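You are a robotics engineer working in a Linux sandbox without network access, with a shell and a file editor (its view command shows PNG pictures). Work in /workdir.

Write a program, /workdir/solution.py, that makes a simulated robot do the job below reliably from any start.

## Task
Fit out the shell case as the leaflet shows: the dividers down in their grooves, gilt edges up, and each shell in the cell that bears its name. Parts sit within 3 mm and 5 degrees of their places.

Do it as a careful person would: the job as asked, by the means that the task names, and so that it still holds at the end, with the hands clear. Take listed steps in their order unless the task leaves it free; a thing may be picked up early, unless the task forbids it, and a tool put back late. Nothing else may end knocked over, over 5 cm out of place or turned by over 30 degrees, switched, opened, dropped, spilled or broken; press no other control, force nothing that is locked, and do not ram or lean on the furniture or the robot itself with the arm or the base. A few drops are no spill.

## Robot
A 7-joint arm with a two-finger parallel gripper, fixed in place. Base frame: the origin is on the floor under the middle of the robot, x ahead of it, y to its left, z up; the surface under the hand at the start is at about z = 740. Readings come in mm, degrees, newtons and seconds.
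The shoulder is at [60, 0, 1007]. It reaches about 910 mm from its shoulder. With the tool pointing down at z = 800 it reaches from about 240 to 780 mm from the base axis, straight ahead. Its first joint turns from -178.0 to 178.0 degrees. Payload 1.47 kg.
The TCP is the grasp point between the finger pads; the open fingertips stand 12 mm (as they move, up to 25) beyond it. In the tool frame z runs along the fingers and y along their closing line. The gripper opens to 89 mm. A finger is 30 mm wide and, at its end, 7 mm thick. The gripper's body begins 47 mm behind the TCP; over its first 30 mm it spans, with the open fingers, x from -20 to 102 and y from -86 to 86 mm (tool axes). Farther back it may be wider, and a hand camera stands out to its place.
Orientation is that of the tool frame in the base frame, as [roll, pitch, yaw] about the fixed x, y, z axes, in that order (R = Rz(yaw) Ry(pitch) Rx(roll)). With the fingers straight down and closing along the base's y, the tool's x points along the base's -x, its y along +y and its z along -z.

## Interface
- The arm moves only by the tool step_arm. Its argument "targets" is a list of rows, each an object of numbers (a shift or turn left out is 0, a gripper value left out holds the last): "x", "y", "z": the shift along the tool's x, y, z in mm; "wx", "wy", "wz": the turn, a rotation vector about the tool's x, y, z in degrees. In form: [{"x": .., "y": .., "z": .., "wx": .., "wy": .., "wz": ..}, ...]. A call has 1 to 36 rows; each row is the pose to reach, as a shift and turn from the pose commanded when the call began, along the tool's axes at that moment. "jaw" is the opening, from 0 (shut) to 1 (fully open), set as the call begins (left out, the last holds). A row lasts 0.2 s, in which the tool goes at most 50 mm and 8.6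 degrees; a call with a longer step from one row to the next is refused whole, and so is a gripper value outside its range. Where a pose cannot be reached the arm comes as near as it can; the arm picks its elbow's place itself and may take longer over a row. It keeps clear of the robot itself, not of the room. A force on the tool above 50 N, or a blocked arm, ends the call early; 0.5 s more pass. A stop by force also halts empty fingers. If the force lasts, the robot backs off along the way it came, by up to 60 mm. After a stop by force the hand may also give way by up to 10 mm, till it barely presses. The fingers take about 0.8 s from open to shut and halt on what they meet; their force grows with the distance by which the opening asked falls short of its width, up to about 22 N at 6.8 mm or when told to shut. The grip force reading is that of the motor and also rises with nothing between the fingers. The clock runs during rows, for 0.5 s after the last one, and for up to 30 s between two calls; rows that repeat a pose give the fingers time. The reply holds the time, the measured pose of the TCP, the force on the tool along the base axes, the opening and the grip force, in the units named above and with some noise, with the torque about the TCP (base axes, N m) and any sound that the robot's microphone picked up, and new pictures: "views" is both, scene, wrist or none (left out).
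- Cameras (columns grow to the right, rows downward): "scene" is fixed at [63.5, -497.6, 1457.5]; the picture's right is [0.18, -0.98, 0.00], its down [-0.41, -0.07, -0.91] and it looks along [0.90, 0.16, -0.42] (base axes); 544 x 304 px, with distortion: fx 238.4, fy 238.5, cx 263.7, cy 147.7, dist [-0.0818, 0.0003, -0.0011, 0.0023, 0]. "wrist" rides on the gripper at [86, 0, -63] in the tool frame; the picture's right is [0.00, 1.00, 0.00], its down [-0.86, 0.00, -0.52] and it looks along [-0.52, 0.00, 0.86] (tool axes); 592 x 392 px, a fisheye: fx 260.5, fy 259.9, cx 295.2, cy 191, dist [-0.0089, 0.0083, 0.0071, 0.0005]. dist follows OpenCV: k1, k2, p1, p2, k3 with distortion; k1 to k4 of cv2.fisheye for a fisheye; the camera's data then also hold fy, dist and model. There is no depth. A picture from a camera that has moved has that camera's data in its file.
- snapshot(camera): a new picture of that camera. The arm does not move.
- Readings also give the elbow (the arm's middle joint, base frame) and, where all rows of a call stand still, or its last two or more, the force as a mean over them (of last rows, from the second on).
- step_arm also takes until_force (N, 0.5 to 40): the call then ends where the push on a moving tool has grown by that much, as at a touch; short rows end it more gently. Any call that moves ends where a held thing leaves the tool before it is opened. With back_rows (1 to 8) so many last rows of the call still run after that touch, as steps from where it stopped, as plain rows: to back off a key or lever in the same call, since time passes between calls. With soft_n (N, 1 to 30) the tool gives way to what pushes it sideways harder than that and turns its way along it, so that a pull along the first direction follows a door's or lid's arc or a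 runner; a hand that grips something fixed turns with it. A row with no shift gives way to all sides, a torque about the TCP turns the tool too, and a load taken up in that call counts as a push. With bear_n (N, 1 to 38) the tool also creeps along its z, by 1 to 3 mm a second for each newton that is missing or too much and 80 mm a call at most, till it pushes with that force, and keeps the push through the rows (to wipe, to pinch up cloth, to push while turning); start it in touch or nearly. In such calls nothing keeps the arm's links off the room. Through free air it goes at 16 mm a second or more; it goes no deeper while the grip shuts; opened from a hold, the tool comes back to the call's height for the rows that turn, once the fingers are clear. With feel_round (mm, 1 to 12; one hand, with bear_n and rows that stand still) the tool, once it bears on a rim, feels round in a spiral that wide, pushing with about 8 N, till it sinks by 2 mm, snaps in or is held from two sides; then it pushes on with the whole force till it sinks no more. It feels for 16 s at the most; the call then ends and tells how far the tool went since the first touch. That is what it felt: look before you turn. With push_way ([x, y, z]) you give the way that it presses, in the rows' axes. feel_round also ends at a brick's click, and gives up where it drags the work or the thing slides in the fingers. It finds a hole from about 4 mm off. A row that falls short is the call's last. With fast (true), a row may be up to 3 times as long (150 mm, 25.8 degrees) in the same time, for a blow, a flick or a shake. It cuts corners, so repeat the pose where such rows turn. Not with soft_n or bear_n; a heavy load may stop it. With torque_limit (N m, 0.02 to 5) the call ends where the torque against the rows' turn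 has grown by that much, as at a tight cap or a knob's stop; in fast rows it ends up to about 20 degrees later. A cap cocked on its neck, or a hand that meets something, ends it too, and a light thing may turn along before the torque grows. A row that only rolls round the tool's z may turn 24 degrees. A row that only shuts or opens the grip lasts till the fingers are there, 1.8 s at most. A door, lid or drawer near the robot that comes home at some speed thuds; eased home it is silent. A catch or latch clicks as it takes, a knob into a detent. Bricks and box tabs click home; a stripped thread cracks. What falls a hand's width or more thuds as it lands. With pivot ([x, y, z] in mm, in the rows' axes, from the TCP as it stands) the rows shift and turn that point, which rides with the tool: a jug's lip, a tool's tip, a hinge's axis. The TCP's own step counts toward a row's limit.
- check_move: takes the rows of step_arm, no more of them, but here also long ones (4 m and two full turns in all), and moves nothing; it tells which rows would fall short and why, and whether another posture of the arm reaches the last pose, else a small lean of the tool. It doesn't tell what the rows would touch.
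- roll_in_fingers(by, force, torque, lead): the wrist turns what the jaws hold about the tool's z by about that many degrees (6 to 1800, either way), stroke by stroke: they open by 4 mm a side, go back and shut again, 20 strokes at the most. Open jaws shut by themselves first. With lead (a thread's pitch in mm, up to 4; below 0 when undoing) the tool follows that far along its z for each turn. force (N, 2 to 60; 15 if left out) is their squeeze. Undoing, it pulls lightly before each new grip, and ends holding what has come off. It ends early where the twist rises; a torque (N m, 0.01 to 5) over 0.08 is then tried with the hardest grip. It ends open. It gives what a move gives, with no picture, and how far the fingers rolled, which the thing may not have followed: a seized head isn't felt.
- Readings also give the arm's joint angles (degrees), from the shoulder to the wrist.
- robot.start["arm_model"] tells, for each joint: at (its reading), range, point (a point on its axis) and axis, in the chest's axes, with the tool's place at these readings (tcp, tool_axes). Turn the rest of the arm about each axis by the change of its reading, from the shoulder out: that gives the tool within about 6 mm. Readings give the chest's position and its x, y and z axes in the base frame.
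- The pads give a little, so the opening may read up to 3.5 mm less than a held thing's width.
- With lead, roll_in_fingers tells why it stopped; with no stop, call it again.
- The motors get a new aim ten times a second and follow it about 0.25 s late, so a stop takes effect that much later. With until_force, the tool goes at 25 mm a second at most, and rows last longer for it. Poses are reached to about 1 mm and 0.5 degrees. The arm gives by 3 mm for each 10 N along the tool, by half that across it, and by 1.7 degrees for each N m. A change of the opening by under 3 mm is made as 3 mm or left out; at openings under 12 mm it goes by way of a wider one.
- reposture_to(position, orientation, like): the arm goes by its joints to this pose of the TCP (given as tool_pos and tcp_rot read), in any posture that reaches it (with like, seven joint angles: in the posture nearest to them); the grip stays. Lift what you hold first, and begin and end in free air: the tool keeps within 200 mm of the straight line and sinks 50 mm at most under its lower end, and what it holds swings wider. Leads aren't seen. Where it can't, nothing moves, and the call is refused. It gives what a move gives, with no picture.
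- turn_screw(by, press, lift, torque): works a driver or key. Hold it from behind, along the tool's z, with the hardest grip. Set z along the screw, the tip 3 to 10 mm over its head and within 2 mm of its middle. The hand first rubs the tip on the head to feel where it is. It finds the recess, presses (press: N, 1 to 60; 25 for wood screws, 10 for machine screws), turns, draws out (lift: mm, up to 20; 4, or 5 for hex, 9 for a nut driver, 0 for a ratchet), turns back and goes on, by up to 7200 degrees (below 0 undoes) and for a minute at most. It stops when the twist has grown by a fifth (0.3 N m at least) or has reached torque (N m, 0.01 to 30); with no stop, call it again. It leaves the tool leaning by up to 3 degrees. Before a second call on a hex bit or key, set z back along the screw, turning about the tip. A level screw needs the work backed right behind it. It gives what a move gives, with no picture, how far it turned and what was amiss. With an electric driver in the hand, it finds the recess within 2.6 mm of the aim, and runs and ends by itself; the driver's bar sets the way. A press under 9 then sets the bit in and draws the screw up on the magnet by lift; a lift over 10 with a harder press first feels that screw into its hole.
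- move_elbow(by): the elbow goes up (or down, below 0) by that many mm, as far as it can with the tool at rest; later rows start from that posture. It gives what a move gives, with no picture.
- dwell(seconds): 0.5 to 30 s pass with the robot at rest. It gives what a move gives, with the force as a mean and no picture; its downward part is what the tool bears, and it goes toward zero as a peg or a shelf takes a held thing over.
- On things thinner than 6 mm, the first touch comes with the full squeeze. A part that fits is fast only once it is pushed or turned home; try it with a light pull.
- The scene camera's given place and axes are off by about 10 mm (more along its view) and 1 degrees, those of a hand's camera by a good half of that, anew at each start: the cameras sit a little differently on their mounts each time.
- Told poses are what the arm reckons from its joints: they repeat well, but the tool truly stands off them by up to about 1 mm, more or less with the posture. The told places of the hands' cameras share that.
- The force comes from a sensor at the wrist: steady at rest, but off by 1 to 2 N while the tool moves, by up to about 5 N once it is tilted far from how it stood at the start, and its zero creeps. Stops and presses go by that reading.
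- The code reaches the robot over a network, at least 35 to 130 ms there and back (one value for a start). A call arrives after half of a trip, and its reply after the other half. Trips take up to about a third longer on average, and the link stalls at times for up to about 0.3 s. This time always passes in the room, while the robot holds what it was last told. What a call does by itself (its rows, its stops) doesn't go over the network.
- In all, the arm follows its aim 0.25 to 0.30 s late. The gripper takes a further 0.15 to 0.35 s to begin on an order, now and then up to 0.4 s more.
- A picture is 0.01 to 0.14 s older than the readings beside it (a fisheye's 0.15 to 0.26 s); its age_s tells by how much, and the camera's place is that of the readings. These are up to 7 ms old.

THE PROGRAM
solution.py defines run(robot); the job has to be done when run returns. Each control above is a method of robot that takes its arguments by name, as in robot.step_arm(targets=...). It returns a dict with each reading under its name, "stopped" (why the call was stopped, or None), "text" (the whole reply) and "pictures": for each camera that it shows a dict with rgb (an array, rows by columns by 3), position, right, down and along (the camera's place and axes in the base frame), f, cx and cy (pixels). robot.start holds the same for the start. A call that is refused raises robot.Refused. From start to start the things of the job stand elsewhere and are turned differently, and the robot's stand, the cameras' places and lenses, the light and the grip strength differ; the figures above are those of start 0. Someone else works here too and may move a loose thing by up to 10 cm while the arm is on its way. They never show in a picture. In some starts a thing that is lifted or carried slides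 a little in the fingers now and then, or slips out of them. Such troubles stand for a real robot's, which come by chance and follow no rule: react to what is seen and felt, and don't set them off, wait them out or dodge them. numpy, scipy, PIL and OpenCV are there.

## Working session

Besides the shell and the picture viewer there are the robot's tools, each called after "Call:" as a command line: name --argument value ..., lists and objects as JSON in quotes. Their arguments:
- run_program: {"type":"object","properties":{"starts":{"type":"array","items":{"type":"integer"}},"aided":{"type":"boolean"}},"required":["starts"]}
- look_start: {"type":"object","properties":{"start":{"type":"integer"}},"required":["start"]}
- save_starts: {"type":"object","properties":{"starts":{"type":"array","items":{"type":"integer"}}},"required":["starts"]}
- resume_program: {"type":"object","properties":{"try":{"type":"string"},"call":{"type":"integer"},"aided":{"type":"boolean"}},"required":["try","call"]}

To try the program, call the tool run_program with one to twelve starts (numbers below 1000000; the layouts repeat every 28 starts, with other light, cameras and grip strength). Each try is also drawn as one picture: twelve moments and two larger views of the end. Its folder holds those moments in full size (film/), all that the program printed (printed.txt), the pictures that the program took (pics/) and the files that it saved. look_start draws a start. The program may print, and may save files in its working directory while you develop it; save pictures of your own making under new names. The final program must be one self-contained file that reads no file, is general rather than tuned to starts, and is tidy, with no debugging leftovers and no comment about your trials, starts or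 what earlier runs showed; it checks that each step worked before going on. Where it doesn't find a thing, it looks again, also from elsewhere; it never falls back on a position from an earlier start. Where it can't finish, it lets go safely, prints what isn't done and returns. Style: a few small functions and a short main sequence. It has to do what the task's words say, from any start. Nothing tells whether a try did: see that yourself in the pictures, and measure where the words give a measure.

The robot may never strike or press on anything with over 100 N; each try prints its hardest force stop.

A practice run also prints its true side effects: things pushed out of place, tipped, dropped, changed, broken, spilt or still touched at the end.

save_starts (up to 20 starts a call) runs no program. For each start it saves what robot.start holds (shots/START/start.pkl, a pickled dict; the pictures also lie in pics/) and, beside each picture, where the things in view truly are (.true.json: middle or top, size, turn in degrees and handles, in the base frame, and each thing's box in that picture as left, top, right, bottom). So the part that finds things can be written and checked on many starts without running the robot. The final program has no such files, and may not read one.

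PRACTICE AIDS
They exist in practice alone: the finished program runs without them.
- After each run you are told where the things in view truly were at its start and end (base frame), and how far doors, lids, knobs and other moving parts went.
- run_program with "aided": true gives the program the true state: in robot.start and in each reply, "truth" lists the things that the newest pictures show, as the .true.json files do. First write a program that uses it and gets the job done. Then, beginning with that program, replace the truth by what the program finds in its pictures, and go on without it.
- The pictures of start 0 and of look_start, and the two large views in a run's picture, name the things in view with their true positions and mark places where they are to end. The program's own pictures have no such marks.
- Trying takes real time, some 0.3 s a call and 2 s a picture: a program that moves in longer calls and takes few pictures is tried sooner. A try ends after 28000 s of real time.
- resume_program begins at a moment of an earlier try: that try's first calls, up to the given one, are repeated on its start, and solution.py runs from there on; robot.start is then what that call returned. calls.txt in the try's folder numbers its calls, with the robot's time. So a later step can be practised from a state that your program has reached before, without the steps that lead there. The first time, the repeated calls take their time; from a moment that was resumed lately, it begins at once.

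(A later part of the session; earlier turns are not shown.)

```bash
cd /workdir && sed -n 50,110p runs/076_start361/dbg.txt; cat src/a_core.py
```

```text
465  see cowrie [0.28, 0.98, 0.95] [441.2 307.3 746.7 271.4]
465 LIE cowrie upright None
465 OFF cowrie [ 0.2 -0.9] 0.0
472  see scallop [0.53, 0.98, 1.01] [581.  -56.8 740.  357.7]
472 LIE scallop upright None
479   took scallop pitch 0 w 54.4 open 64.5 gap 54.4 ground 0.6 [1.2, -0.5, 2.2]
482 LOST 845.7 place_shell>lay_in_cell>travel [514.3 295.8 810.9 171.4  -0.1  -0.1] gap 43.2
482 TROUBLE the arm stopped on its way: stopped in row 14: the held thing left the tool; the commanded pose is now the measured one
488  see scallop [0.52, 0.56, 1.0] [522.  282.8 746.7 185.6]
488  cover scallop 1929 [520.3 281.6 758.7]
488  back scallop [0.57, 0.38, 0.98] [520.5 283.7 746.7 267.9]
494  see scallop [0.54, 0.57, 1.03] [521.3 282.7 746.7 544.2]
494  cover scallop 1846 [519.9 282.9 758.7]
494  back scallop [0.59, 0.49, 0.88] [517.6 283.2 746.7  75.4]
494 LIE scallop askew None
505   snatch scallop tips 2 short 0.4 gap 54 least 30 got 30.1 False [-0.1  0.1  1.9]
512  see scallop [0.42, 0.5, 0.98] [511.5 270.1 746.7 574.4]
512  cover scallop 1718 [513.3 273.9 758.7]
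512  back scallop [0.45, 0.41, 0.93] [517.6 275.3 746.7  42.7]
518  see scallop [0.39, 0.42, 0.96] [512.3 271.6 746.7 568.7]
518  cover scallop 1650 [513.8 275.1 758.7]
518  back scallop [0.46, 0.4, 1.02] [515.3 269.1 746.7 550.8]
518 LIE scallop askew None
522   rake scallop 0 [34.6 -1.8] room -15.5 h 30.7 way 20.5
529   rake scallop 1 [ 0.  -1.8] room 1.5 h -0.3 way 1.8
536  see scallop [0.47, 0.45, 0.99] [506.1 282.1 746.7 400.4]
536  cover scallop 1785 [513.5 278.6 758.7]
536  back scallop [0.51, 0.28, 1.02] [512.9 280.9 746.7 364.2]
536 LIE scallop askew None
547   snatch scallop tips 2 short 0.3 gap 52 least 28 got 27.2 False [0.1 1.1 1. ]
554  see scallop [0.3, 0.39, 0.67] [510.2 276.6 746.7 333.2]
554  cover scallop 1425 [509.9 273.1 758.7]
554  back scallop [0.36, 0.35, 0.89] [515.8 270.9 746.7 389.4]
554 LIE scallop askew None
558   rake scallop 0 [35.8 -5.9] room -13.7 h 29.2 way 20.5
565   rake scallop 1 [ 0.  -5.9] room -3.6 h 0.0 way 5.9
572  see scallop [0.5, 0.6, 0.96] [518.5 279.6 746.7 185.8]
572  cover scallop 1859 [519.2 279.1 758.7]
572  back scallop [0.58, 0.41, 0.99] [516.2 282.7 746.7 379.4]
578  see scallop [0.53, 0.54, 0.99] [518.9 278.6 746.7 180.7]
578  cover scallop 1874 [518.5 278.7 758.7]
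578  back scallop [0.54, 0.45, 1.03] [516.7 282.1 746.7 377.2]
578 LIE scallop askew None
589   snatch scallop tips 3 short 0.2 gap 57 least 27 got 27.2 False [ 0. -1.  2.]
596  see scallop [0.37, 0.82, 1.1] [511.8 307.5 746.7 316.5]
596  cover scallop 2036 [511.5 305.4 758.7]
596  back scallop [0.53, 0.87, 1.02] [512.6 305.5 746.7 315.7]
602  see scallop [0.51, 0.74, 1.08] [512.7 305.7 746.7 674.7]
602  cover scallop 2016 [511.5 305.4 758.7]
602  back scallop [0.78, 0.81, 1.0] [512.5 306.  746.7 318. ]
602 LIE scallop back None
607   rake scallop 0 [ 3.3 -2.1] room 7.7 h 1.3 way 3.8
614   rake scallop 1 [ 0.  -2.1] room 2.5 h 2.3 way 2.6
621  see scallop [0.49, 0.74, 1.08] [513.2 307.6 746.7 312.4]
621  cover scallop 2031 [512.2 307.2 758.7]
621  back scallop [0.78, 0.8, 1.0] [513.  307.8 746.7 675. ]
621 LIE scallop back None
626   rake scallop 0 [ 2.1 -1.1] room 8.9 h 0.6 way 3.0
633  see scallop [0.5, 0.75, 1.08] [512.6 309.4 746.7 312.9]
633  cover scallop 2023 [511.5 309.1 758.7]
633  back scallop [0.78, 0.8, 1.0] [512.4 309.6 746.7 316.4]
"""Fit out the shell case: long dividers, short dividers, then the nine shells.

Lengths are in mm and angles in degrees. A pose is [x, y, z, yaw, pitch, roll]; for the tool,
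yaw is the heading of its camera side, and pitch and roll lean the fingers ahead and to the left.
"""
import collections
import copy
import itertools

import cv2
import numpy as np
from scipy import ndimage, optimize
from scipy.spatial.transform import Rotation

TABLE = 740.0
SHOULDER = np.array([60.0, 0.0, 1007.0])
FULL_GAP = 89.0
TEAL, WHITE = np.float32([86, 130, 130]), 265
UP = np.array([0.0, 0.0, 1.0, 0.0, 0.0, 0.0])


class Trouble(Exception):
    """A step did not work as planned."""


# ---------------------------------------------------------------- geometry

def wrap(angle, period=360.0):
    return (angle + period / 2) % period - period / 2


def heading(angle):
    return np.array([np.cos(np.radians(angle)), np.sin(np.radians(angle))])


def bearing(vector):
    return np.degrees(np.arctan2(vector[1], vector[0]))


def azimuth(point):
    return bearing(point[:2] - SHOULDER[:2])


def distance(a, b):
    return np.hypot(a[0] - b[0], a[1] - b[1])


def unit(vectors):
    return vectors / np.linalg.norm(vectors, axis=-1, keepdims=True)


def pose_of(x, y, z, yaw=0.0, pitch=0.0, roll=0.0):
    return np.array([x, y, z, yaw, pitch, roll], float)


def axes(pose):
    return Rotation.from_euler("ZYX", [pose[3], -pose[4], pose[5]], degrees=True).as_matrix()


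def tool_axes(pose):
    return axes(pose) * [1, -1, -1]


def to_world(pose, points):
    return np.asarray(points) @ axes(pose).T + pose[:3]


def to_local(pose, points):
    return (np.asarray(points) - pose[:3]) @ axes(pose)


def pose_from(position, frame, near=0.0):
    """The pose with these axes; of the yaws that are full turns apart, the one nearest to near."""
    yaw, pitch, roll = Rotation.from_matrix(frame).as_euler("ZYX", degrees=True)
    return pose_of(*position, near + wrap(yaw - near), -pitch, roll)


def compose(a, b):
    """The pose b, given in the frame a, as a pose in the frame that a is given in."""
    return pose_from(to_world(a, b[:3]), axes(a) @ axes(b), a[3] + b[3])


def inverse(pose):
    return pose_from(to_local(pose, np.zeros(3)), axes(pose).T, -pose[3])


def relative(frame, pose):
    return compose(inverse(frame), pose)


def moved(pose, ahead=0.0, left=0.0, up=0.0, turn=0.0):
    """The pose shifted level along and across its heading, raised and turned."""
    shift = ahead * heading(pose[3]) + left * heading(pose[3] + 90)
    return pose + pose_of(*shift, up, turn)


def turned_about(pose, pivot, angle):
    return compose(pose_of(*pivot[:2], 0, angle), pose - pose_of(*pivot[:2], 0))


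def aligned(pose, yaw):
    """The pose, or the same turned end for end, whichever heads nearer to the yaw."""
    turn = yaw + wrap(pose[3] - yaw, 180) - pose[3]
    return moved(pose, turn=turn) * np.r_[1, 1, 1, 1, [heading(turn)[0]] * 2]


def unwound(pose):
    """The same tool pose, with the yaw that keeps the last joint nearest to its middle."""
    return pose + pose_of(0, 0, 0, azimuth(pose) + wrap(pose[3] - azimuth(pose)) - pose[3])


def tip_length(gap):
    """How far the fingertips stand beyond the TCP; they swing on links of 55 mm."""
    return np.sqrt(55.0 ** 2 - ((gap - 18) / 2) ** 2) - 29.7


def reachable(pose, spare=0.0):
    """Whether the arm takes this tool pose, elbow up and clear of its limits, with some to spare."""
    frame = tool_axes(pose)
    fingers = frame[:, 2]
    flange = pose[:3] - 247 * fingers - SHOULDER
    forearm = unit(flange)
    for _ in range(4):
        offset = unit(forearm - (forearm @ fingers) * fingers)
        wrist = flange - 76 * offset
        span, out = np.linalg.norm(wrist), np.hypot(*wrist[:2])
        bend = np.arccos(np.clip((span ** 2 + 351.2 ** 2 - 297.7 ** 2) / (702.4 * span), -1, 1))
        slope = np.arctan2(wrist[2], out) - bend - np.radians(12.7)
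        forearm = np.r_[wrist[:2] / out * np.cos(slope), np.sin(slope)]
    near = azimuth(pose) - pose[3]
    last_joint = near + wrap(-bearing(offset @ frame) - near)
    return (160 + spare < span < 642 - spare and out > 115 + spare and abs(last_joint) < 162
            and forearm @ fingers < np.cos(np.radians(14 + spare)) and offset @ flange > 0)


# ---------------------------------------------------------------- pictures

def balanced(rgb):
    """The picture with its exposure and colour cast evened out on the teal table.

    The camera flattens its highlights, so these change less than the darker values.
    """
    red, green, blue = rgb.transpose(2, 0, 1)
    table = (green > 40) & (green > 1.2 * red) & (np.abs(blue - green) < 0.14 * green)
    if table.sum() < 2000:
        return rgb
    gain = np.log(1 - TEAL / WHITE) / np.log(1 - np.median(rgb[table], axis=0) / WHITE)
    return WHITE * (1 - (1 - rgb / WHITE) ** gain)


class View:
    """A picture of the hand camera; mount is the camera's pose in the tool's frame."""

    def __init__(self, reply, mount):
        self.data = reply["pictures"]["wrist"]
        self.rgb = balanced(self.data["rgb"].astype(np.float32))
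        self.tool, self.gap = measured_pose(reply), reply["finger_gap"]
        self.remount(mount)

    def remount(self, mount):
        camera = compose(self.tool, mount)
        self.mount, self.position, self.frame = mount, camera[:3], axes(camera)

    def project(self, points):
        local = (points - self.position) @ self.frame
        radius = np.hypot(local[..., 0], local[..., 1]) + 1e-9
        angle = np.arctan2(radius, local[..., 2])
        scale = angle * np.polyval([*self.data["dist"][::-1], 1], angle ** 2) / radius
        focal, middle = [self.data["f"], self.data["fy"]], [self.data["cx"], self.data["cy"]]
        return local[..., :2] * scale[..., None] * focal + middle

    def sees(self, points):
        """Which points lie inside the picture and not behind the hand."""
        pixels = self.project(points)
        height, width = self.rgb.shape[:2]
        inside = (pixels[..., 1] > 3) & (pixels[..., 1] < height - 58)
        inside &= np.hypot(pixels[..., 0] - width / 2, pixels[..., 1] - height / 2) < 0.47 * width
        eye = to_local(self.tool, self.position)
        ray = to_local(self.tool, points) - eye
        for front in (17.0, -17.0):
            part = (front - eye[0]) / np.minimum(ray[..., :1], -1e-6)
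            hit = eye + ray * part
            side, above_tip = np.abs(hit[..., 1]) - self.gap / 2, hit[..., 2] + tip_length(self.gap)
            inside &= ~((part[..., 0] < 1) & (above_tip > -3) & (side > -5)
                        & (side < np.where(above_tip > 36, 60, 16)))
        return inside

    def colours(self, points):
        return sample(self.rgb, self.project(points))


def sample(image, pixels):
    pixels = pixels.astype(np.float32)
    return cv2.remap(image, pixels[..., 0], pixels[..., 1], cv2.INTER_LINEAR)


def grid(pose, half_x, half_y, step):
    """A raster of points in the pose's plane; columns run along its x, rows along its y."""
    x, y = np.meshgrid(np.arange(-half_x, half_x + step / 2, step),
                       np.arange(-half_y, half_y + step / 2, step))
    return to_world(pose, np.dstack([x, y, 0 * x]))


# ---------------------------------------------------------------- the arm

def measured_pose(reply):
    frame = Rotation.from_euler("xyz", reply["tcp_rot"], degrees=True).as_matrix() * [1, -1, -1]
    place = np.array(reply["tool_pos"])
    return pose_from(place, frame, azimuth(place) - reply["joint angles"][6])


def told_mount(reply):
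    camera = reply["pictures"]["wrist"]
    frame = np.array([camera[key] for key in ("right", "down", "along")]).T
    return relative(measured_pose(reply), pose_from(camera["position"], frame))


class Arm:
    """Moves the tool to poses in the base frame; aim is the pose last commanded."""

    def __init__(self, robot):
        self.robot, self.reply = robot, robot.start
        self.aim, self.mount = self.pose, told_mount(self.reply)

    @property
    def pose(self):
        return measured_pose(self.reply)

    @property
    def gap(self):
        return self.reply["finger_gap"]

    @property
    def force(self):
        return np.array(self.reply["force"])

    @property
    def holding(self):
        return self.gap > 3 and self.reply["grip_force"] > 8

    def follow(self, poses, **options):
        """Run the poses as the rows of one call. True if the call was stopped early."""
        frame, rows = tool_axes(self.aim), []
        for pose in poses:
            turn = Rotation.from_matrix(frame.T @ tool_axes(pose)).as_rotvec(degrees=True)
            shift = (pose - self.aim)[:3] @ frame
            rows.append(dict(zip(("x", "y", "z", "wx", "wy", "wz"), np.r_[shift, turn].tolist())))
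        self.reply = self.robot.step_arm(targets=rows, **options)
        stopped = self.reply["stopped"] is not None
        way = np.concatenate([np.linspace(*row, 50) for row in zip([self.aim, *poses], poses)])
        self.aim = way[np.linalg.norm(way - self.pose, axis=1).argmin() if stopped else -1]
        if np.any(np.abs(self.pose - self.aim) > [6, 6, 6, 3, 3, 3]):
            self.aim, stopped = self.pose, True
        elif "bear_n" in options:
            self.aim = self.pose
        return stopped

    def slide(self, goal, step=40.0, **options):
        """Go straight to the goal, by at most step a row. True if stopped on the way."""
        change = goal - self.aim
        count = max(np.linalg.norm(change[:3]) / step, np.abs(change[3:]).sum() / 8, 1)
        poses = np.linspace(self.aim, goal, int(np.ceil(count)) + 1)[1:]
        return any(self.follow(poses[i:i + 20], **options) for i in range(0, len(poses), 20))

    def go(self, goal, step=40.0, **options):
        if self.slide(goal, step, **options):
            raise Trouble(f"the arm stopped on its way: {self.reply['stopped']}")

    def feel_down(self, goal, beyond, force=3.0):
        """Come down on the goal, or up to beyond it. Gives how far over it something was met."""
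        for height, step in ((5, 3), (-beyond, 1.5)):
            if self.aim[2] > goal[2] + height:
                if self.slide(goal + height * UP, step, until_force=force):
                    break
        return self.pose[2] - goal[2]

    def take_stock(self):
        """In free air, bring the aim in line with the pose; small differences are partly noise."""
        error = self.pose - self.aim
        self.aim = self.aim + error * np.where(np.abs(error) > 1.8, 1, 0.3)

    def open_to(self, gap, pose=None):
        poses = [self.aim if pose is None else pose] * 2
        self.follow(poses, jaw=float(np.clip(gap / FULL_GAP, 0, 1)))

    def straighten(self):
        """Take the present pose anew with the elbow up, in line with the shoulder and the hand."""
        way = azimuth(self.aim)
        like = [way, 10, 0, 120, 0, 50, wrap(way - self.aim[3])]
        try:
            self.reply = self.robot.reposture_to(position=self.reply["tool_pos"],
                                                 orientation=self.reply["tcp_rot"],
                                                 like=np.float64(like).tolist())
        except self.robot.Refused:
            return
        self.aim = self.pose

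    def look(self):
        self.follow([self.aim] * 2, views="wrist")
        return View(self.reply, self.mount)
```

```bash
cd /workdir && grep -n "ground >" src_ctx*/f_shellmove.py src/*.py; cat runs/0[5-7]*/dbg.txt | grep " took " | awk '{for(i=1;i<=NF;i++) if($i=="ground") print $(i+1)}' | sort -n | uniq -c | awk '{printf "%s:%s ", $2, $1}'; echo; grep -c "came down" runs/0[5-7]*/dbg.txt | grep -v ":0"
```

```text
src_ctx10a/f_shellmove.py:106:    if ground > 2:
src_ctx11_start/f_shellmove.py:106:    if ground > 2:
src_ctx12a/f_shellmove.py:106:    if ground > 2:
src_ctx13a/f_shellmove.py:106:    if ground > 2:
src_ctx14a/f_shellmove.py:106:    if ground > 2:
src_ctx15a/f_shellmove.py:105:    if ground > 2:
src_ctx16a/f_shellmove.py:105:    if ground > 2:
src_ctx5/f_shellmove.py:103:    if ground > 2:
src_ctx6/f_shellmove.py:105:    if ground > 2:
src_ctx7/f_shellmove.py:106:    if ground > 2:
src_ctx9a/f_shellmove.py:106:    if ground > 2:
src/f_shellmove.py:105:    if ground > 2:
-1.8:2 -1.6:1 -1.5:3 -1.1:2 -1.0:2 -0.9:8 -0.8:3 -0.7:16 -0.6:21 -0.5:22 -0.4:29 -0.3:32 -0.2:96 -0.1:127 -0.0:98 0.0:78 0.1:165 0.2:130 0.3:88 0.4:54 0.5:20 0.6:17 0.7:18 0.8:15 0.9:22 1.0:15 1.1:7 1.2:8 1.3:2 1.4:4 1.5:2 1.6:4 2.0:1 
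runs/065_start1/dbg.txt:1
runs/076_start356/dbg.txt:37
```

```bash
cd /workdir && cat src/g_fallen.py; sed -n 110,205p runs/076_start361/dbg.txt
```

```text
# ---------------------------------------------------------------- shells that have slipped out

def cover_grips(bench, shell, cover, top):
    """Ways to grip what covers these points up to this height: cost, gap, least gap, tool pose.

    The deeper the upright fingers get and the more room they have, the less it costs.
    """
    middle, obstacles = cover.mean(axis=0), surroundings(bench, shell)
    floor = FLOOR if in_case(bench.case, middle) else TABLE
    levels = ((floor + 1, 0), (TABLE + 16.5, 3), (RIM - 6.5, 6), (RIM + 2.5, 10))
    for turn, ahead in itertools.product(range(-90, 90, 10), (0, -7, 7)):
        frame = moved(pose_of(*middle[:2], 0, aligned(bench.case, azimuth(middle))[3] + turn), ahead)
        spots = to_local(frame, cover)
        spots = spots[np.abs(spots[:, 0]) < 15.5]
        right, left = (spots[side > side.max() - 1.5] for side in (-spots[:, 1], spots[:, 1]))
        width = left[:, 1].max() - right[:, 1].min()
        askew = max(left[:, 0].min() - right[:, 0].max(), right[:, 0].min() - left[:, 0].max(), 0)
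        fair = 30 * askew / max(width, 1) + 0.1 * width + 0.3 * abs(ahead)
        for level, high in (item for item in levels if item[0] < top - 3):
            for room, aside, tight in ((12, 0, 0), (7, 0, 1), (7, 2, 2), (7, -2, 2), (3, 0, 3),
                                       (3, 2, 5), (3, -2, 5), (0, 0, 6), (-3, 0, 9)):
                tool = moved(frame, 0, left[:, 1].max() - width / 2 + aside, level + tip_length(width))
                gaps = list(itertools.takewhile(lambda gap: clearance(tool, gap, obstacles) > 0.5,
                                                np.arange(min(width + room, FULL_GAP), 0, -6)))
                if gaps and gaps[-1] < max(width - 14, 6):
                    tool = reachable_turn(bench, tool, gaps[0])
                    if tool is not None:
                        yield fair + high + tight, gaps[0], gaps[-1], tool
                    break


def reachable_turn(bench, tool, gap):
    """The tool pose, or its twin with the fingers swapped, if the arm can come down on it."""
    twins = sorted(map(unwound, (tool, compose(tool, pose_of(0, 0, 0, 180)))),
                   key=lambda twin: abs(twin[3] - azimuth(twin)))
    return next((twin for twin in twins
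                 if bench.allows(twin, gap) and bench.allows(twin + 50 * UP, gap)), None)


def lift_out(bench, shell, gap, least, tool):
    """Grip the shell from this tool pose, and lay it on a bare place of the table."""
    arm = bench.arm
    goals = (reachable_turn(bench, pose_of(*spot[:2], TABLE + tip_length(gap), tool[3]), gap)
             for spot in free_spots(bench, shell, tool))
    goal = next((goal for goal in goals if goal is not None), None)
    if goal is None:
        raise Trouble(f"there is no bare place for the {shell.name}")
    arm.open_to(gap)
    bench.travel(np.r_[tool[:2], RIM + 30 + tip_length(gap), tool[3:]], CRUISE)
    for last in (False, True):
        if arm.slide(tool, 1.5, until_force=4):
            arm.slide(arm.aim + 0.7 * UP)
        bench.taken_at = arm.aim
        arm.open_to(least)
        dbg('  snatch', shell.name, 'tips', round(tool[2] - tip_length(gap) - FLOOR), 'short', round(arm.pose[2] - tool[2], 1), 'gap', round(gap), 'least', round(least), 'got', arm.gap, arm.holding, arm.force)
        if last or not arm.holding or arm.pose[2] < tool[2] + 6:
            break
        arm.open_to(min(arm.gap + 6, gap))
    if not arm.holding:
        arm.open_to(min(arm.gap + 4, gap))
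        withdraw(arm)
        return
    bench.in_hand, hanging = shell, arm.pose[2] - FLOOR
    arm.go(arm.aim + 12 * UP, 3, until_force=5)
    arm.go(arm.aim + 33 * UP, 8)
    bench.travel(np.r_[goal[:2], TABLE + hanging + 15, goal[3:]], arm.aim[2])
    set_down(bench, goal, pose_of(*goal[:2], TABLE))


def rake(bench, shell, cover):
    """Push the shell toward the middle of its cell, with the back of a finger that starts at a wall."""
    arm, spots = bench.arm, to_local(bench.case, cover)[:, :2]
    middle, half = cell_middle(bench.case, cover.mean(axis=0)), CELL / 2 - 3
    off = (spots.min(axis=0) + spots.max(axis=0)) / 2 - middle
    depth = RIM - FLOOR - min(shell.height - 12, 8)
    lean = np.degrees(np.arcsin((depth + 3) / FULL_GAP))
    for axis in np.argsort(-np.abs(off)):
        out = np.eye(2)[axis] * np.sign(off[axis])
        spot = np.where(out, out * (half - 1.2), np.clip(off, 17 - half, half - 17)) + middle
        finger = compose(bench.case, pose_of(*spot, -depth, bearing(out) - 90, 0, lean))
        start = compose(finger, pose_of(0, FULL_GAP / 2, tip_length(FULL_GAP)))
        start = reachable_turn(bench, start, FULL_GAP)
        if start is None or abs(off[axis]) < 1.5:
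            continue
        bench.travel(start + 32 * UP, CRUISE)
        arm.slide(start, 1.5, until_force=6)
        height = arm.pose[2] - start[2]
        room = half[axis] - abs(off[axis]) - np.ptp(spots[:, axis]) / 2
        way = min(abs(off[axis]), 20) + (0.5 if height > 1 else max(room - 8, 0))
        dbg('  rake', shell.name, axis, off, 'room', round(room, 1), 'h', round(height, 1), 'way', round(way, 1))
        path = np.linspace(arm.aim, arm.aim - pose_of(*way * heading(finger[3] + 90), 0), 12)
        arm.follow(path, **{"bear_n": 4} if height > 1 else {"until_force": 3})
        withdraw(arm)
        off[axis] = 0


def fish_out(bench, shell, lie, cover, tries):
    """Take one step toward getting the shell away from the case: grip it, or rake it free."""
    inside = in_case(bench.case, cover.mean(axis=0))
    top = np.inf if inside and lie == "askew" and tries % 4 == 0 else FLOOR + shell.height
    ways = sorted(cover_grips(bench, shell, cover, top), key=lambda way: way[0])
    if inside and (tries % 2 or not ways):
        rake(bench, shell, cover)
    elif ways:
        lift_out(bench, shell, *ways[tries // 4 % len(ways)][1:])
    else:
        raise Trouble(f"there is no way to take hold of the {shell.name}")


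def hinged(axis, pitch, gap, back=0.0):
    """The tool pose that leans by the pitch and has its pads, near their tips, on the axis."""
    return compose(axis + pose_of(0, 0, 0, 0, pitch), pose_of(-back, 0, tip_length(gap) - 7))


def fits(bench, shell, tools, gap):
    """Whether the hand can take these poses on the table, and rise from them."""
    obstacles = surroundings(bench, shell)
    return all(bench.allows(tool, gap) and bench.allows(tool + 60 * UP, gap)
               and clearance(tool, gap, obstacles) > 0.5 for tool in tools)


def rim_grip(bench, shell, pose):
    """For a shell on its back: the grip by its rim that leans back, and the tool pose; or None.

    The shell is to stand on the edge behind the fingers, which had best be a broad one.
    """
    def broad(grip):
        spots = to_local(grip.middle, shell.outline)
        return np.ptp(spots[spots[:, 0] < spots[:, 0].min() + 1, 1])

    grips = [Grip(shell, turn, 0) for turn in range(0, 360, 360 if shell.name == "starfish" else 18)]
    grips = [grip for grip in grips if not grip.skew and grip.square]
    for grip in np.random.permutation(grips):
        axis = unwound(compose(pose + (shell.height - 2) * UP, grip.middle))
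        tool = hinged(axis, -33, grip.width)
        if broad(grip) > 0.7 * max(map(broad, grips)) and fits(bench, shell, [tool], grip.span + 14):
            return grip, tool
    return None


def wall_stand(bench, shell, grip):
    """Where the held shell can stand on edge, its back to the case's wall: the axis of the grip."""
    height = TABLE - to_local(grip.middle, shell.outline)[:, 0].min()
    stands = []
    for turn, along in itertools.product(range(0, 360, 90), (0, 35, -35, 65, -65)):
        facing = np.r_[bench.case[:2], height, bench.case[3] + turn, 0, 0]
        stands.append(unwound(moved(facing, -OUTSIDE[turn % 180 // 90] - shell.height + 2, along)))
    for axis in sorted(stands, key=lambda axis: distance(axis, bench.shells[shell])):
        tools = [hinged(axis, pitch, grip.width, 8) for pitch in (-15, 20, 55)]
        tools += [hinged(moved(axis, -50), pitch, grip.width) for pitch in (-15, 55)]
        if fits(bench, shell, tools, grip.width + 8) and all(
                distance(moved(axis, -back), pose) > 55 for back in (0, 50)
                for other, pose in bench.shells.items()
                if other is not shell and not in_case(bench.case, pose[:3])):
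            return axis
    raise Trouble(f"there is no room to turn the {shell.name} over")


def turn_over(bench, shell, grip, tool):
    """Turn the shell over in two quarter turns; between them it stands on edge against the case."""
    arm = bench.arm
    find_case(bench)
    axis, back = wall_stand(bench, shell, grip), max(24 - shell.height, 0)
    arm.open_to(grip.span + 14)
    bench.travel(tool + 40 * UP, CRUISE)
    if arm.feel_down(tool, 0) > 2:
        raise Trouble(f"the fingers came down on something by the {shell.name}")
    close_on(bench, grip.width - 9, f"the {shell.name}")
    bench.in_hand, width = shell, arm.gap
    stand = hinged(axis, 55, width)
    bench.travel(moved(stand, -8, up=15), CRUISE)
    arm.feel_down(moved(stand, -8), 4, 2.5)
    dbg('  stand', arm.pose - moved(stand, -8), arm.gap)
    stand[2] = arm.pose[2] + 1
    arm.go(moved(stand, -8))
    arm.slide(moved(stand, 2), 1, until_force=2)
    dbg('  wall', relative(stand * [1, 1, 1, 1, 0, 0], arm.pose)[:3], arm.force)
    axis = axis + np.r_[(arm.pose - hinged(axis, 55, width))[:3], 0, 0, 0] - 0.7 * UP
    bench.leave(np.r_[axis[:2], TABLE, axis[3:]])
    arm.open_to(width + 3, hinged(axis, 55, width))
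    PEEK(arm, shell, 'opened')
    arm.follow([hinged(axis, pitch, width, back * (55 - pitch) / 70) for pitch in np.linspace(55, -15, 11)[1:]])
    PEEK(arm, shell, 'swung')
    close_on(bench, grip.width - 9, f"the {shell.name}")
    bench.in_hand = shell
    axis = moved(axis, -50)
    arm.go(moved(arm.aim, -8, up=8))
    arm.go(hinged(axis + 15 * UP, 55, width, back))
    PEEK(arm, shell, 'turned')
    set_down(bench, hinged(axis - 8 * UP, 55, width, back), np.r_[moved(axis, -8)[:2], TABLE, axis[3:]])


def find_rack(bench):
    """Look down on the empty rack and measure it, wherever it stands now."""
    pattern = [(WOOD, 0.6, border(80, 92)), (CLOTH, 0.4, border(88, 99))]
    for reach, step in ((130, 4), (14, 1)):
        near = np.r_[bench.rack_middle[:2], TABLE + 6, bench.rack_middle[3:]]
        score, rack = search(bench.look_down(near, 230 + reach / 2), pattern, near, (reach, reach),
                             step, step * np.arange(-6, 7))
        dbg('  rack', round(score, 2), relative(near, rack))
        bench.rack_middle = rack if score > 0.3 else near


def end_grip(shell, pose, side, lean):
    """The tool pose that takes a slender shell by its ends, with the thick one on this side.

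    With a lean, the fingers lean back, and the one at the point reaches deeper.
    """
    length = np.ptp(shell.outline[:, 0])
    frame = moved(pose, up=13 * heading(lean)[1], turn=90 * side * shell.point)
    frame = compose(frame, pose_of(0, side * length / 2, 0, 0, -lean, 0.65 * side * lean))
    return unwound(compose(frame, pose_of(-2 if lean else 5, -side * length / 2, tip_length(length))))


def roll_plans(bench, shell, pose):
    """Ways to get hold of the shell's ends: a first grip and where it lays the shell, the tool pose.

    A point that lies on the table cannot be gripped, so it is first laid over the rack's edge.
    """
    gap, rack = np.ptp(shell.outline[:, 0]) + 14, bench.rack_middle
    around = surroundings(bench, shell)[:-1] + rack_boxes(rack)[1:]
    grips = [grip for grip in spare_grips(bench, shell, pose) if grip.skew < 9] * shell.rolls
    for side, grip, along, end in itertools.product((1, -1), grips, (0, -20, 20, -40, 40), (1, -1)):
        place = moved(rack, along, end * (113 - gap / 2), turn=90 * end * shell.point)
        start = end_grip(shell, place, side, 7)
        if all(clearance(tool, width, around) > 1 and bench.allows(tool + up * UP, width)
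               for tool, width in ((start, gap), (grip.on(place), grip.width + 8)) for up in (0, 50)):
            yield grip, place, start
    for side in (1, -1):
        if fits(bench, shell, [end_grip(shell, pose, side, 0)], gap):
            yield None, pose, end_grip(shell, pose, side, 0)


def roll_over(bench, shell, pose):
    """Roll a slender shell by a fifth of a turn, held by its ends. False if it cannot be taken."""
    arm, length = bench.arm, np.ptp(shell.outline[:, 0])
    find_rack(bench)
    grip, place, start = next(roll_plans(bench, shell, pose), [None] * 3)
    ends = (pose_of(*spot[:2], TABLE + 25, azimuth(spot) + turn, 63)
            for spot in free_spots(bench, shell, pose) for turn in (90, -90, 65, -65, 115, -115))
    end = next((end for end in ends if fits(bench, shell, [end], length + 14)), None)
    dbg('  ledge', grip and relative(bench.rack_middle, place), end, start)
    if start is None or end is None:
        return False
    if grip:
        take_shell(bench, shell, pose, grip)
        bench.travel(grip.on(place) + 42 * UP, CRUISE)
        set_down(bench, grip.on(place), place)
        PEEK(arm, shell, 'ledge')
    grasp(bench, shell, start, length + 14, length)
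    arm.go(start + 45 * UP, 10)
    bench.travel(end + 25 * UP, CRUISE)
    PEEK(arm, shell, 'over')
    set_down(bench, end, pose_of(*moved(end, 8)[:2], TABLE))
    return True


def right_shell(bench, shell, lie, pose):
    """Take one step toward having a fallen shell lie the right way up. False if there is none."""
    if lie != "back":
        return shell.slender and roll_over(bench, shell, pose)
    way = rim_grip(bench, shell, pose)
    if way:
        turn_over(bench, shell, *way)
    return bool(way) or restage(bench, shell, pose, rim_grip)
633  back scallop [0.78, 0.8, 1.0] [512.4 309.6 746.7 316.4]
633 LIE scallop back None
638  see scallop [0.49, 0.74, 1.07] [512.9 309.1 746.7 312.4]
638  cover scallop 2019 [511.7 308.7 758.7]
638  back scallop [0.79, 0.78, 1.0] [512.7 309.5 746.7 316.1]
638 LIE scallop back None
643  see scallop [0.48, 0.74, 1.07] [513.1 309.  746.7 312.6]
643  cover scallop 2017 [511.7 308.9 758.7]
643  back scallop [0.79, 0.8, 0.99] [513.1 309.3 746.7 312.9]
643 LIE scallop back None
648  see scallop [0.43, 0.74, 1.07] [513.  309.1 746.7 312.8]
648  cover scallop 2016 [511.7 308.9 758.7]
648  back scallop [0.78, 0.78, 1.0] [512.8 309.5 746.7 316.4]
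648 LIE scallop back None
653  see scallop [0.43, 0.74, 1.07] [512.7 309.2 746.7 313. ]
653  cover scallop 2027 [511.8 309.  758.7]
653  back scallop [0.78, 0.8, 0.99] [512.8 309.4 746.7 313.2]
653 LIE scallop back None
658  see scallop [0.42, 0.74, 1.07] [513.  309.  746.7 312.8]
658  cover scallop 2023 [511.6 308.9 758.7]
658  back scallop [0.79, 0.83, 0.99] [513.  309.2 746.7 313.3]
658 LIE scallop back None
663  see scallop [0.48, 0.76, 1.07] [513.  309.1 746.7 312.7]
663  cover scallop 2035 [511.9 308.9 758.7]
663  back scallop [0.79, 0.81, 0.99] [513.  309.3 746.7 313.1]
663 LIE scallop back None
668  see scallop [0.47, 0.75, 1.07] [513.  309.2 746.7 312.5]
668  cover scallop 2047 [511.8 309.  758.7]
668  back scallop [0.79, 0.78, 0.99] [513.  309.4 746.7 312.9]
668 LIE scallop back None
673  see scallop [0.49, 0.74, 1.07] [512.9 308.9 746.7 312.7]
673  cover scallop 2013 [511.5 308.7 758.7]
673  back scallop [0.79, 0.8, 0.99] [512.9 309.1 746.7 313.2]
673 LIE scallop back None
678  see scallop [0.46, 0.74, 1.07] [512.9 309.1 746.7 312.7]
678  cover scallop 2013 [511.6 309.  758.7]
678  back scallop [0.79, 0.8, 0.99] [512.9 309.3 746.7 313.2]
678 LIE scallop back None
683  see scallop [0.47, 0.78, 1.07] [513.2 309.4 746.7 312.9]
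683  cover scallop 2026 [512.2 309.3 758.7]
683  back scallop [0.78, 0.8, 0.99] [513.3 309.6 746.7 313.4]
683 LIE scallop back None
688  see scallop [0.48, 0.75, 1.07] [513.  309.2 746.7 312.6]
688  cover scallop 2021 [511.6 308.9 758.7]
688  back scallop [0.78, 0.8, 0.99] [513.  309.3 746.7 313.1]
688 LIE scallop back None
693  see scallop [0.51, 0.74, 1.07] [513.1 309.  746.7 312.6]
693  cover scallop 2011 [511.8 308.6 758.7]
693  back scallop [0.79, 0.77, 0.99] [513.1 309.2 746.7 313. ]
693 LIE scallop back None
698  see scallop [0.49, 0.74, 1.08] [512.4 309.3 746.7 316.7]
698  cover scallop 2008 [511.7 308.8 758.7]
698  back scallop [0.79, 0.78, 1.0] [512.7 309.4 746.7 316.5]
698 LIE scallop back None
703  see scallop [0.46, 0.74, 1.07] [513.  309.2 746.7 312.6]
703  cover scallop 2033 [511.9 309.1 758.7]
703  back scallop [0.79, 0.83, 0.99] [513.  309.4 746.7 313.1]
703 LIE scallop back None
708  see scallop [0.42, 0.74, 1.07] [513.1 309.4 746.7 312.8]
708  cover scallop 2026 [511.9 309.2 758.7]
708  back scallop [0.77, 0.8, 0.99] [513.2 309.5 746.7 313.2]
708 LIE scallop back None
713  see scallop [0.45, 0.74, 1.07] [512.8 309.3 746.7 312.7]
713  cover scallop 2044 [511.7 309.1 758.7]
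713  back scallop [0.78, 0.78, 1.0] [512.6 309.6 746.7 316.2]
713 LIE scallop back None
718  see scallop [0.43, 0.77, 1.07] [513.  308.9 746.7 312.8]
718  cover scallop 2038 [511.9 308.8 758.7]
718  back scallop [0.78, 0.83, 1.0] [512.9 309.2 746.7 315. ]
718 LIE scallop back None
723  see scallop [0.47, 0.75, 1.08] [513.  309.2 746.7 312.8]
723  cover scallop 2027 [512.  308.9 758.7]
723  back scallop [0.79, 0.81, 0.99] [513.1 309.3 746.7 313.1]
723 LIE scallop back None
728  see scallop [0.44, 0.75, 1.07] [512.9 309.2 746.7 312.6]
728  cover scallop 2032 [511.7 309.  758.7]
728  back scallop [0.78, 0.78, 0.99] [512.9 309.3 746.7 313.1]
728 LIE scallop back None
733  see scallop [0.46, 0.78, 1.07] [513.1 309.2 746.7 312.8]
733  cover scallop 2048 [512.1 309.1 758.7]
733  back scallop [0.79, 0.81, 0.99] [513.2 309.4 746.7 313.3]
733 LIE scallop back None
738  see scallop [0.46, 0.75, 1.07] [512.9 309.1 746.7 312.6]
738  cover scallop 2035 [511.8 308.9 758.7]
738  back scallop [0.79, 0.78, 1.0] [512.6 309.5 746.7 316.5]
738 LIE scallop back None
743   rake scallop 1 [-0.1 -1.5] room 3.1 h 2.0 way 2.0
750  see scallop [0.52, 0.67, 1.08] [514.3 310.8 746.7 674.9]
750  cover scallop 2039 [513.4 310.3 758.7]
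750  back scallop [0.81, 0.84, 1.01] [514.1 311.1 746.7 317.8]
750 LIE scallop back None
754   rake scallop 0 [-1.9  0.1] room 9.1 h 6.5 way 2.4
756 TROUBLE the scallop does not stay in its place
762  see urchin [0.6, 1.0, 0.98] [ 551.2 -206.4  740.   515. ]
762 LIE urchin upright None
769   took urchin pitch 0 w 41.6 open 51.8 gap 41.3 ground 0.9 [0.5, -0.1, 2.6]
```

```bash
cd /workdir && cat src/b_fit.py src/c_case.py
```

```text
# ---------------------------------------------------------------- finding things by colour

def tint(rgb):
    """Red over green, blue over green and brightness, all as logarithms."""
    red, green, blue = np.moveaxis(np.log(rgb + 12), -1, 0)
    return np.stack([red - green, blue - green, (red + green + blue) / 3], axis=-1)


def paint(usual, spread):
    """A function that tells how like this tint a colour is, from 0 to 1."""
    return lambda rgb: np.exp(-0.5 * np.sum(((tint(rgb) - usual) / spread) ** 2, axis=-1))


CLOTH = paint((-0.38, 0.00, 4.8), (0.12, 0.08, 1.0))
FELT = paint((-0.37, 0.29, 4.8), (0.16, 0.11, 1.0))
ROSEWOOD = paint((0.42, -0.15, 4.2), (0.22, 0.12, 0.7))
PAPER = paint((-0.03, -0.02, 5.3), (0.10, 0.08, 0.5))


def gold(rgb):
    return np.clip((np.minimum(rgb[..., 0], rgb[..., 1]) - rgb[..., 2] - 38) / 44, 0, 1)


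def patch(half_x, half_y, x=0.0, y=0.0, step=2.0):
    return grid(pose_of(x, y, 0), half_x, half_y, step).reshape(-1, 3)


def border(half_x, half_y):
    return np.concatenate([patch(half_x, 0, y=side * half_y) for side in (-1, 1)]
                          + [patch(0, half_y, x=side * half_x) for side in (-1, 1)])


def everywhere(points):
    return True


def search(view, pattern, area, half, step, turns, allowed=everywhere, telling=everywhere):
    """Where in the area a pattern of (paint, weight, spots) shows best; gives score and pose.

    Allowed tells where its middle may lie, and telling which points of the view count.
    """
    margin = int(max(np.linalg.norm(spots, axis=1).max() for *_, spots in pattern) / step) + 1
    points = grid(area, half[0] + margin * step, half[1] + margin * step, step)
    colours, seen = view.colours(points), view.sees(points) & telling(points)
    maps = {like: np.float32(like(colours) * seen) for like in {part[0] for part in pattern}}
    middles = points[margin:-margin, margin:-margin]
    wanted = allowed(middles)
    found = []
    for turn in turns:
        kernels = {like: np.zeros((2 * margin + 1,) * 2, np.float32) for like in maps}
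        for like, weight, spots in pattern:
            cells = np.rint(to_world(pose_of(0, 0, 0, turn), spots) / step).astype(int) + margin
            np.add.at(kernels[like], (cells[:, 1], cells[:, 0]), weight / len(spots))
        scores = wanted * sum(cv2.matchTemplate(maps[p], kernels[p], cv2.TM_CCORR) for p in maps)
        best = np.unravel_index(scores.argmax(), scores.shape)
        found.append((scores[best], pose_of(*middles[best], area[3] + turn)))
    return best_of(found)


def best_of(scored):
    return max(scored, key=lambda item: item[0])


# ---------------------------------------------------------------- measuring things by their edges

def edge(start, end, across, channel, spacing=4.0):
    """Rows of [point, direction, across, channel]; the colour channel rises across the edge."""
    start, end = np.array(start, float), np.array(end, float)
    points = np.linspace(start, end, max(int(np.linalg.norm(end - start) / spacing) + 1, 3))
    return np.array([[point, unit(end - start), across, channel] for point in points])


def trace(view, pose, edges, reach):
    """Look within reach (pixels) of each edge point; gives edges, pixels found and normals."""
    points = to_world(pose, edges[:, 0])
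    pixels = view.project(points)
    along, across = (view.project(points + edges[:, i] @ axes(pose).T) - pixels for i in (1, 2))
    normals = unit(along)[:, ::-1] * [1, -1]
    normals *= np.sign(np.sum(normals * across, axis=1, keepdims=True))
    steps = np.arange(-reach - 3, reach + 3.1, 0.5)
    lines = pixels[:, None] + normals[:, None] * steps[:, None]
    profiles = np.einsum("nkc,nc->nk", sample(view.rgb, lines), edges[:, 3])
    rise = ndimage.gaussian_filter1d(profiles, 1.8, order=1)[:, 5:-5]
    peak = rise[:, 1:-1].argmax(axis=1) + 1
    before, top, after = (rise[np.arange(len(peak)), peak + i] for i in (-1, 0, 1))
    found = view.sees(points) & (top > 1.2) & (top >= np.maximum(before, after))
    shift = steps[peak + 5] + 0.25 * (before - after) / np.minimum(before - 2 * top + after, -1e-6)
    return edges[found], (pixels + normals * shift[:, None])[found], normals[found]


def fit(views, model, pose, freedom, reaches=(14, 6, 3), loose_mount=False):
    """Fit the model's edges to the views; gives the share that fits, and the pose.

    Freedom is how far each value of the pose may be off, along the pose's own axes. Blur may shift
    all gilt edges alike. The share is the smaller of those for edges that face along x and along y.
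    """
    scale = np.r_[freedom, np.array([6, 6, 8, 1, 1, 1]) * loose_mount]
    mount, change = views[0].mount, np.zeros(13)

    def placed(change):
        for view in views:
            view.remount(compose(mount, (change[:12] * scale)[6:]))
        return compose(pose, (change[:12] * scale)[:6])

    def misses(change):
        place = placed(change)
        return np.concatenate([
            np.sum((view.project(to_world(place, found[:, 0])) - pixels) * normals, axis=1)
            + 0.3 * change[12] * np.trunc(found[:, 3, 2])
            for view, (found, pixels, normals) in zip(views, traces)])

    def count(edges):
        return np.bincount(np.abs(edges[:, 2, :2]).argmax(axis=1), minlength=2)

    place = pose
    for reach in reaches:
        edges = [model(to_local(place, view.position)) for view in views]
        traces = [trace(view, place, rows, reach) for view, rows in zip(views, edges)]
        change = optimize.least_squares(lambda c: np.r_[misses(c) * 6 / reach, c], change,
                                        loss="soft_l1" if reach > 4 else "cauchy", xtol=1e-4).x
        place = placed(change)
    in_view = sum(count(e[view.sees(to_world(place, e[:, 0]))]) for view, e in zip(views, edges))
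    fitting = count(np.concatenate([found for found, *_ in traces])[np.abs(misses(change)) < 1])
    return (fitting / np.maximum(in_view, 3)).min(), place


# ---------------------------------------------------------------- the case and the leaflet

RIM, FLOOR = 774.0, 746.7
OUTSIDE, INSIDE = np.array([130.0, 112.0]), np.array([118.0, 100.0])
CELL = np.array([81.0, 69.0])
WHOLE_TABLE = pose_of(560, 80, RIM), (340, 660)
GILT = np.array([0.5, 0.5, -1])
LEVEL = np.array([10, 10, 0, 3, 0, 0])
CASE = [(FELT, 0.4, patch(96, 78, step=6)), (ROSEWOOD, 0.4, border(124, 106)),
        (CLOTH, 0.2, border(146, 128))]
LEAFLET = [(PAPER, 0.6, patch(2, 204, x=6)), (CLOTH, 0.4, patch(4, 204, x=-9)),
           (PAPER, -0.1, patch(2, 8, 6, 224)), (PAPER, -0.1, patch(2, 8, 6, -224))]


def case_edges(eye, divided=False):
    """The edges of the case's rim as seen from eye (origin on the rim), and of its gilt grid."""
    edges = []
    for axis, side in itertools.product((0, 1), (-1, 1)):
        out, along, pitch = np.eye(3)[axis] * side, np.eye(3)[1 - axis], CELL[1 - axis]
        lines = [(OUTSIDE[axis], (-1, eye @ out < OUTSIDE[axis], 0)), (INSIDE[axis], (1, 0, -0.5))]
        lines += [(CELL[axis] / 2 - 3 * face, face * GILT) for face in (-1, 1)] * divided
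        for (offset, channel), cell in itertools.product(lines, (-1, 0, 1)):
            middle, half = out * offset + along * pitch * cell, along * (pitch / 2 - 8)
            edges.append(edge(middle - half, middle + half, out, channel))
    return np.concatenate(edges)


def in_case(case, points, margin=0):
    return np.all(np.abs(to_local(case, points)[..., :2]) < OUTSIDE + margin, axis=-1)


def cell_middle(case, points):
    """The middle of the nearest cell, in the case's frame."""
    return np.clip(np.rint(to_local(case, points)[..., :2] / CELL), -1, 1) * CELL


def against_ground(view, case, points):
    """Which points the camera sees against the cloth or a cell's floor, not the case's wood."""
    rays = points - view.position
    ends = [view.position + rays * (z - view.position[2]) / rays[..., 2:] for z in (FLOOR, RIM)]
    middle = cell_middle(case, ends[0])
    in_cell = [np.abs(to_local(case, end)[..., :2] - middle) < CELL / 2 - 4 for end in ends]
    return np.all(in_cell, axis=(0, -1)) | ~(in_case(case, ends[0], 2) | in_case(case, ends[1], 2))


def label_score(view, case):
    """How white the strips are where the names stand, if the case reads this way round."""
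    strips = np.stack([patch(100, 3, y=row * CELL[1] + 25) for row in (-1, 0)])
    points = to_world(case - (RIM - FLOOR) * UP, strips)
    return np.sum(PAPER(view.colours(points)) * view.sees(points))


def spot_case(view):
    score, case = search(view, CASE, *WHOLE_TABLE, 5, range(0, 180, 4))
    return case if score > 0.4 else None


def spot_leaflet(view):
    """How well the leaflet shows, and the middle of its lower front edge, heading into it."""
    return search(view, LEAFLET, pose_of(820, 100, TABLE), (150, 450), 3, range(-30, 31, 2))


# ---------------------------------------------------------------- keeping clear

def box(pose, half_x, half_y, height):
    """An obstacle that stands on the table: the pose of its middle, and its half sizes."""
    return pose_of(*pose[:2], TABLE + height / 2, pose[3]), np.array([half_x, half_y, height / 2])


def over(obstacle, points):
    """Which points lie over the obstacle, or in it."""
    middle, half = obstacle
    return np.all(np.abs(to_local(middle, points)[..., :2]) < half[:2], axis=-1)


def hand_points(gap):
    """Points on the fingers, their links, the hand's body and its camera, in the tool's frame."""
    tip, inner = -tip_length(gap), gap / 2
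    blocks = [(np.linspace(-15, 15, 7), inner + np.array([0, 3.5, 7]), tip + np.arange(0, 37, 4)),
              ([-8, -3, 3, 8], [inner + 10.4, inner + 13.8], tip + np.arange(8, 37, 4)),
              ([-15, 0, 15], [inner + 14, inner + 24], [tip + 40]),
              ([-20, 0, 20], [0, inner + 20, inner + 42], [47, 85]),
              ([-40, 40], [0, 40], [80, 160, 240]), ([70, 104], [0, 22], [45, 85]),
              ([-85], [0, 25], [110, 190])]
    half = np.array([point for block in blocks for point in itertools.product(*block)])
    return np.r_[half, half * [1, -1, 1]]


def clearance(pose, gap, obstacles):
    """How near the hand comes to any of the obstacles; below zero it runs into one."""
    points, nearest = to_world(pose, hand_points(gap)), np.inf
    for middle, half in obstacles:
        beyond = np.abs(to_local(middle, points)) - half
        gaps = np.linalg.norm(np.maximum(beyond, 0), axis=1) + np.minimum(beyond.max(axis=1), 0)
        nearest = min(nearest, gaps.min())
    return nearest


def walls(case, divided=True):
    """The case's walls, and its dividers, as obstacles."""
    lines = [(124, 0, 6, 112), (0, 106, 130, 6), *[(40.5, 0, 3, 100), (0, 34.5, 118, 3)] * divided]
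    return [box(moved(case, x * side, y * side), half_x, half_y, RIM - TABLE)
            for x, y, half_x, half_y in lines for side in (-1, 1)]


def leaning_face(foot):
    """The leaflet as an obstacle, with some room to spare."""
    face = compose(foot + pose_of(0, 0, 0, 0, -25), pose_of(90, 0, 150))
    return face, np.array([100.0, 222.0, 170.0])


# ---------------------------------------------------------------- looking around

CRUISE = 850.0
SWERVES = sorted(itertools.product((0, 30, -30, 60, -60, -100, -150), (0, 0.5, 1)),
                 key=lambda swerve: abs(swerve[0]) + 140 * swerve[1])
STATIONS = [pose_of(*(SHOULDER[:2] + out * heading(way)), z, way, pitch)
            for way, out, z, pitch in ((45, 540, 990, 33), (10, 540, 990, 33), (-25, 540, 990, 33),
                                       (-40, 400, 980, 0), (0, 400, 980, 0), (40, 400, 980, 0))]


class Bench:
    """The arm, and where things were last seen."""

    def __init__(self, robot):
        self.arm = Arm(robot)
        self.case = self.leaflet = self.rack = self.rack_middle = None
        self.taken_at = self.left_at = self.in_hand = None
        self.stood, self.standing = None, []
        self.rack_turn, self.divided = 0, False
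        self.shells, self.fallen, self.backs = {}, set(), {}

    def move_case(self, case):
        """Note a new place of the case, and of the shells that lie in it."""
        for shell, pose in self.shells.items():
            if in_case(self.case, pose[:3]):
                self.shells[shell] = compose(case, relative(self.case, pose))
        self.case = case

    def leave(self, place):
        """Note where the shell in the hand is left; if it is gone already, it has fallen."""
        if not self.arm.holding:
            self.fallen.add(self.in_hand)
        self.shells[self.in_hand], self.in_hand = place, None

    def allows(self, pose, gap=FULL_GAP, spare=0.0):
        return reachable(pose, spare) and (
            self.leaflet is None or clearance(pose, gap, [leaning_face(self.leaflet)]) > 0)

    def route(self, start, goal):
        """Poses by way of which the tool crosses over: straight, swerving, or leaning less."""
        steps = np.linspace(0, 1, 6)[1:, None]
        for spare, (out, upright), part in itertools.product((8, 0), SWERVES, (0.25, 0)):
            vias = [start + t * (goal - start) for t in (part, 1 - part)]
            vias = [via + pose_of(*out * heading(azimuth(via)), 2 * upright * via[4], 0,
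                                  -upright * via[4]) for via in vias]
            legs = [(start, vias[0], 0), (*vias, spare), (goal, vias[1], 0)]
            if all(self.allows(pose, self.arm.gap, margin)
                   for a, b, margin in legs for pose in a + steps * (b - a)):
                return vias if out or upright else []
        return []

    def travel(self, goal, height):
        """Rise to the height, cross over, and go on to the goal."""
        arm = self.arm
        ends = [np.r_[p[:2], max(p[2], height), p[3:]] for p in (arm.aim, goal)]
        for pose in (ends[0], *self.route(*ends), ends[1], goal):
            if np.abs(pose - arm.aim).max() > 0.05:
                arm.go(pose)
        arm.take_stock()

    def look_from(self, pose):
        arm = self.arm
        joints = arm.reply["joint angles"]
        if not arm.holding and (abs(joints[2]) > 50 or joints[5] < 0):
            way = azimuth(arm.aim)
            arm.slide(np.r_[arm.aim[:2], max(arm.aim[2], CRUISE), arm.aim[3:]])
            arm.slide(pose_of(*(SHOULDER[:2] + 420 * heading(way)), 960, way))
            arm.straighten()
        try:
            self.travel(pose, CRUISE)
        except Trouble:
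            if arm.reply["stopped"]:
                raise
        return arm.look()

    def look_down(self, target, height, pitches=(25, 33, 15, 5), yaws=None):
        """Look with the camera at this height straight over the target, or as near as it gets."""
        yaws = azimuth(target) + np.array([0, 40, -40, 80, -80]) if yaws is None else yaws
        for back, yaw, pitch in itertools.product(range(0, 301, 20), yaws, pitches):
            pose = unwound(pose_of(*target[:2], TABLE + height, yaw, pitch))
            pose[:3] -= axes(pose) @ [86, 0, 63] + np.r_[back * heading(azimuth(target)), 0]
            if pose[2] > RIM + 35 and self.allows(pose):
                return self.look_from(pose)
        raise Trouble("there is no place to look from")

    def seek(self, what, spot, near=None, views=()):
        """Try spot on the views at hand, from over the last known place, then from all around."""
        close = (self.look_down(near, 260) for _ in range(near is not None))
        for view in itertools.chain(views, close, map(self.look_from, STATIONS)):
            found = spot(view)
            if found is not None:
                return found
        raise Trouble(f"{what} is not to be seen")


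def calibrate(bench):
    """Look at the case from all sides, for its place and the true mounting of the camera."""
    for _ in range(4):
        rough = bench.seek("the case", spot_case, bench.case, [bench.look_down(bench.case, 250)])
        views = [bench.look_down(rough, 250)]
        for turn, height, ahead, left in ((-120, 900, -10, 0), (-120, 835, -25, 0), (0, 835, -25, 0),
                                          (0, 880, -25, -140), (0, 920, 0, 0), (0, 880, -25, 140),
                                          (120, 900, -10, 0), (120, 835, -25, 0)):
            pose = moved(pose_of(*rough[:2], height, azimuth(rough) + turn), ahead, left)
            if bench.allows(pose):
                views.append(bench.look_from(pose))
        share, case = fit(views, case_edges, rough, LEVEL, (20, 10, 5, 3), loose_mount=True)
        bench.case = max((case, moved(case, turn=180)), key=lambda c: label_score(views[0], c))
        if share > 0.8:
            bench.arm.mount = views[0].mount
            return
    raise Trouble("the case cannot be measured")


def get_bearings(bench):
    views = []
    for pose in STATIONS:
        views.insert(0, bench.look_from(pose))
        score, foot = best_of(map(spot_leaflet, views))
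        if score > 0.9 - 0.08 * len(views) and len(views) > 1:
            break
    else:
        raise Trouble("the leaflet is not to be seen")
    bench.leaflet, bench.case = foot, bench.seek("the case", spot_case, views=views)
    calibrate(bench)


def sees_case(bench, view):
    """Measure the case anew in this view. False if it is not where it was."""
    share, case = fit([view], lambda eye: case_edges(eye, bench.divided), bench.case,
                      [10, 10, 2, 3, 0.5, 0.5])
    if share > 0.55:
        bench.move_case(pose_of(*case[:2], RIM, case[3]))
    return share > 0.55


def find_case(bench):
    """Look down on the case and measure it, wherever it stands now."""
    for _ in range(3):
        view = bench.look_down(bench.case, 230)
        if sees_case(bench, view):
            return view
        bench.move_case(aligned(bench.seek("the case", spot_case, bench.case, [view]), bench.case[3]))
    raise Trouble("the case cannot be measured")


def close_on(bench, gap, what):
    """Close the fingers to this gap, and check that they hold something."""
    bench.taken_at = bench.arm.aim
    bench.arm.open_to(gap)
    if not bench.arm.holding:
        raise Trouble(f"the fingers did not get {what}")


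def withdraw(arm):
    arm.slide(np.r_[arm.aim[:2], max(arm.aim[2], RIM + 40), arm.aim[3:]], 12)
    arm.take_stock()


def let_go(bench):
    """Set down whatever is held where it was taken from, and lift the hand clear."""
    arm = bench.arm
    try:
        if arm.holding:
            if distance(arm.aim, bench.taken_at) > 3:
                bench.travel(bench.taken_at + 50 * UP, CRUISE)
            arm.feel_down(bench.taken_at, 2)
    except Trouble:
        arm.feel_down(np.r_[arm.aim[:2], TABLE, arm.aim[3:]], 0)
    bench.left_at = arm.pose
    if bench.in_hand:
        bench.leave(pose_of(*arm.pose[:2], TABLE))
    if arm.holding:
        arm.open_to(arm.gap + 5)
    withdraw(arm)
```

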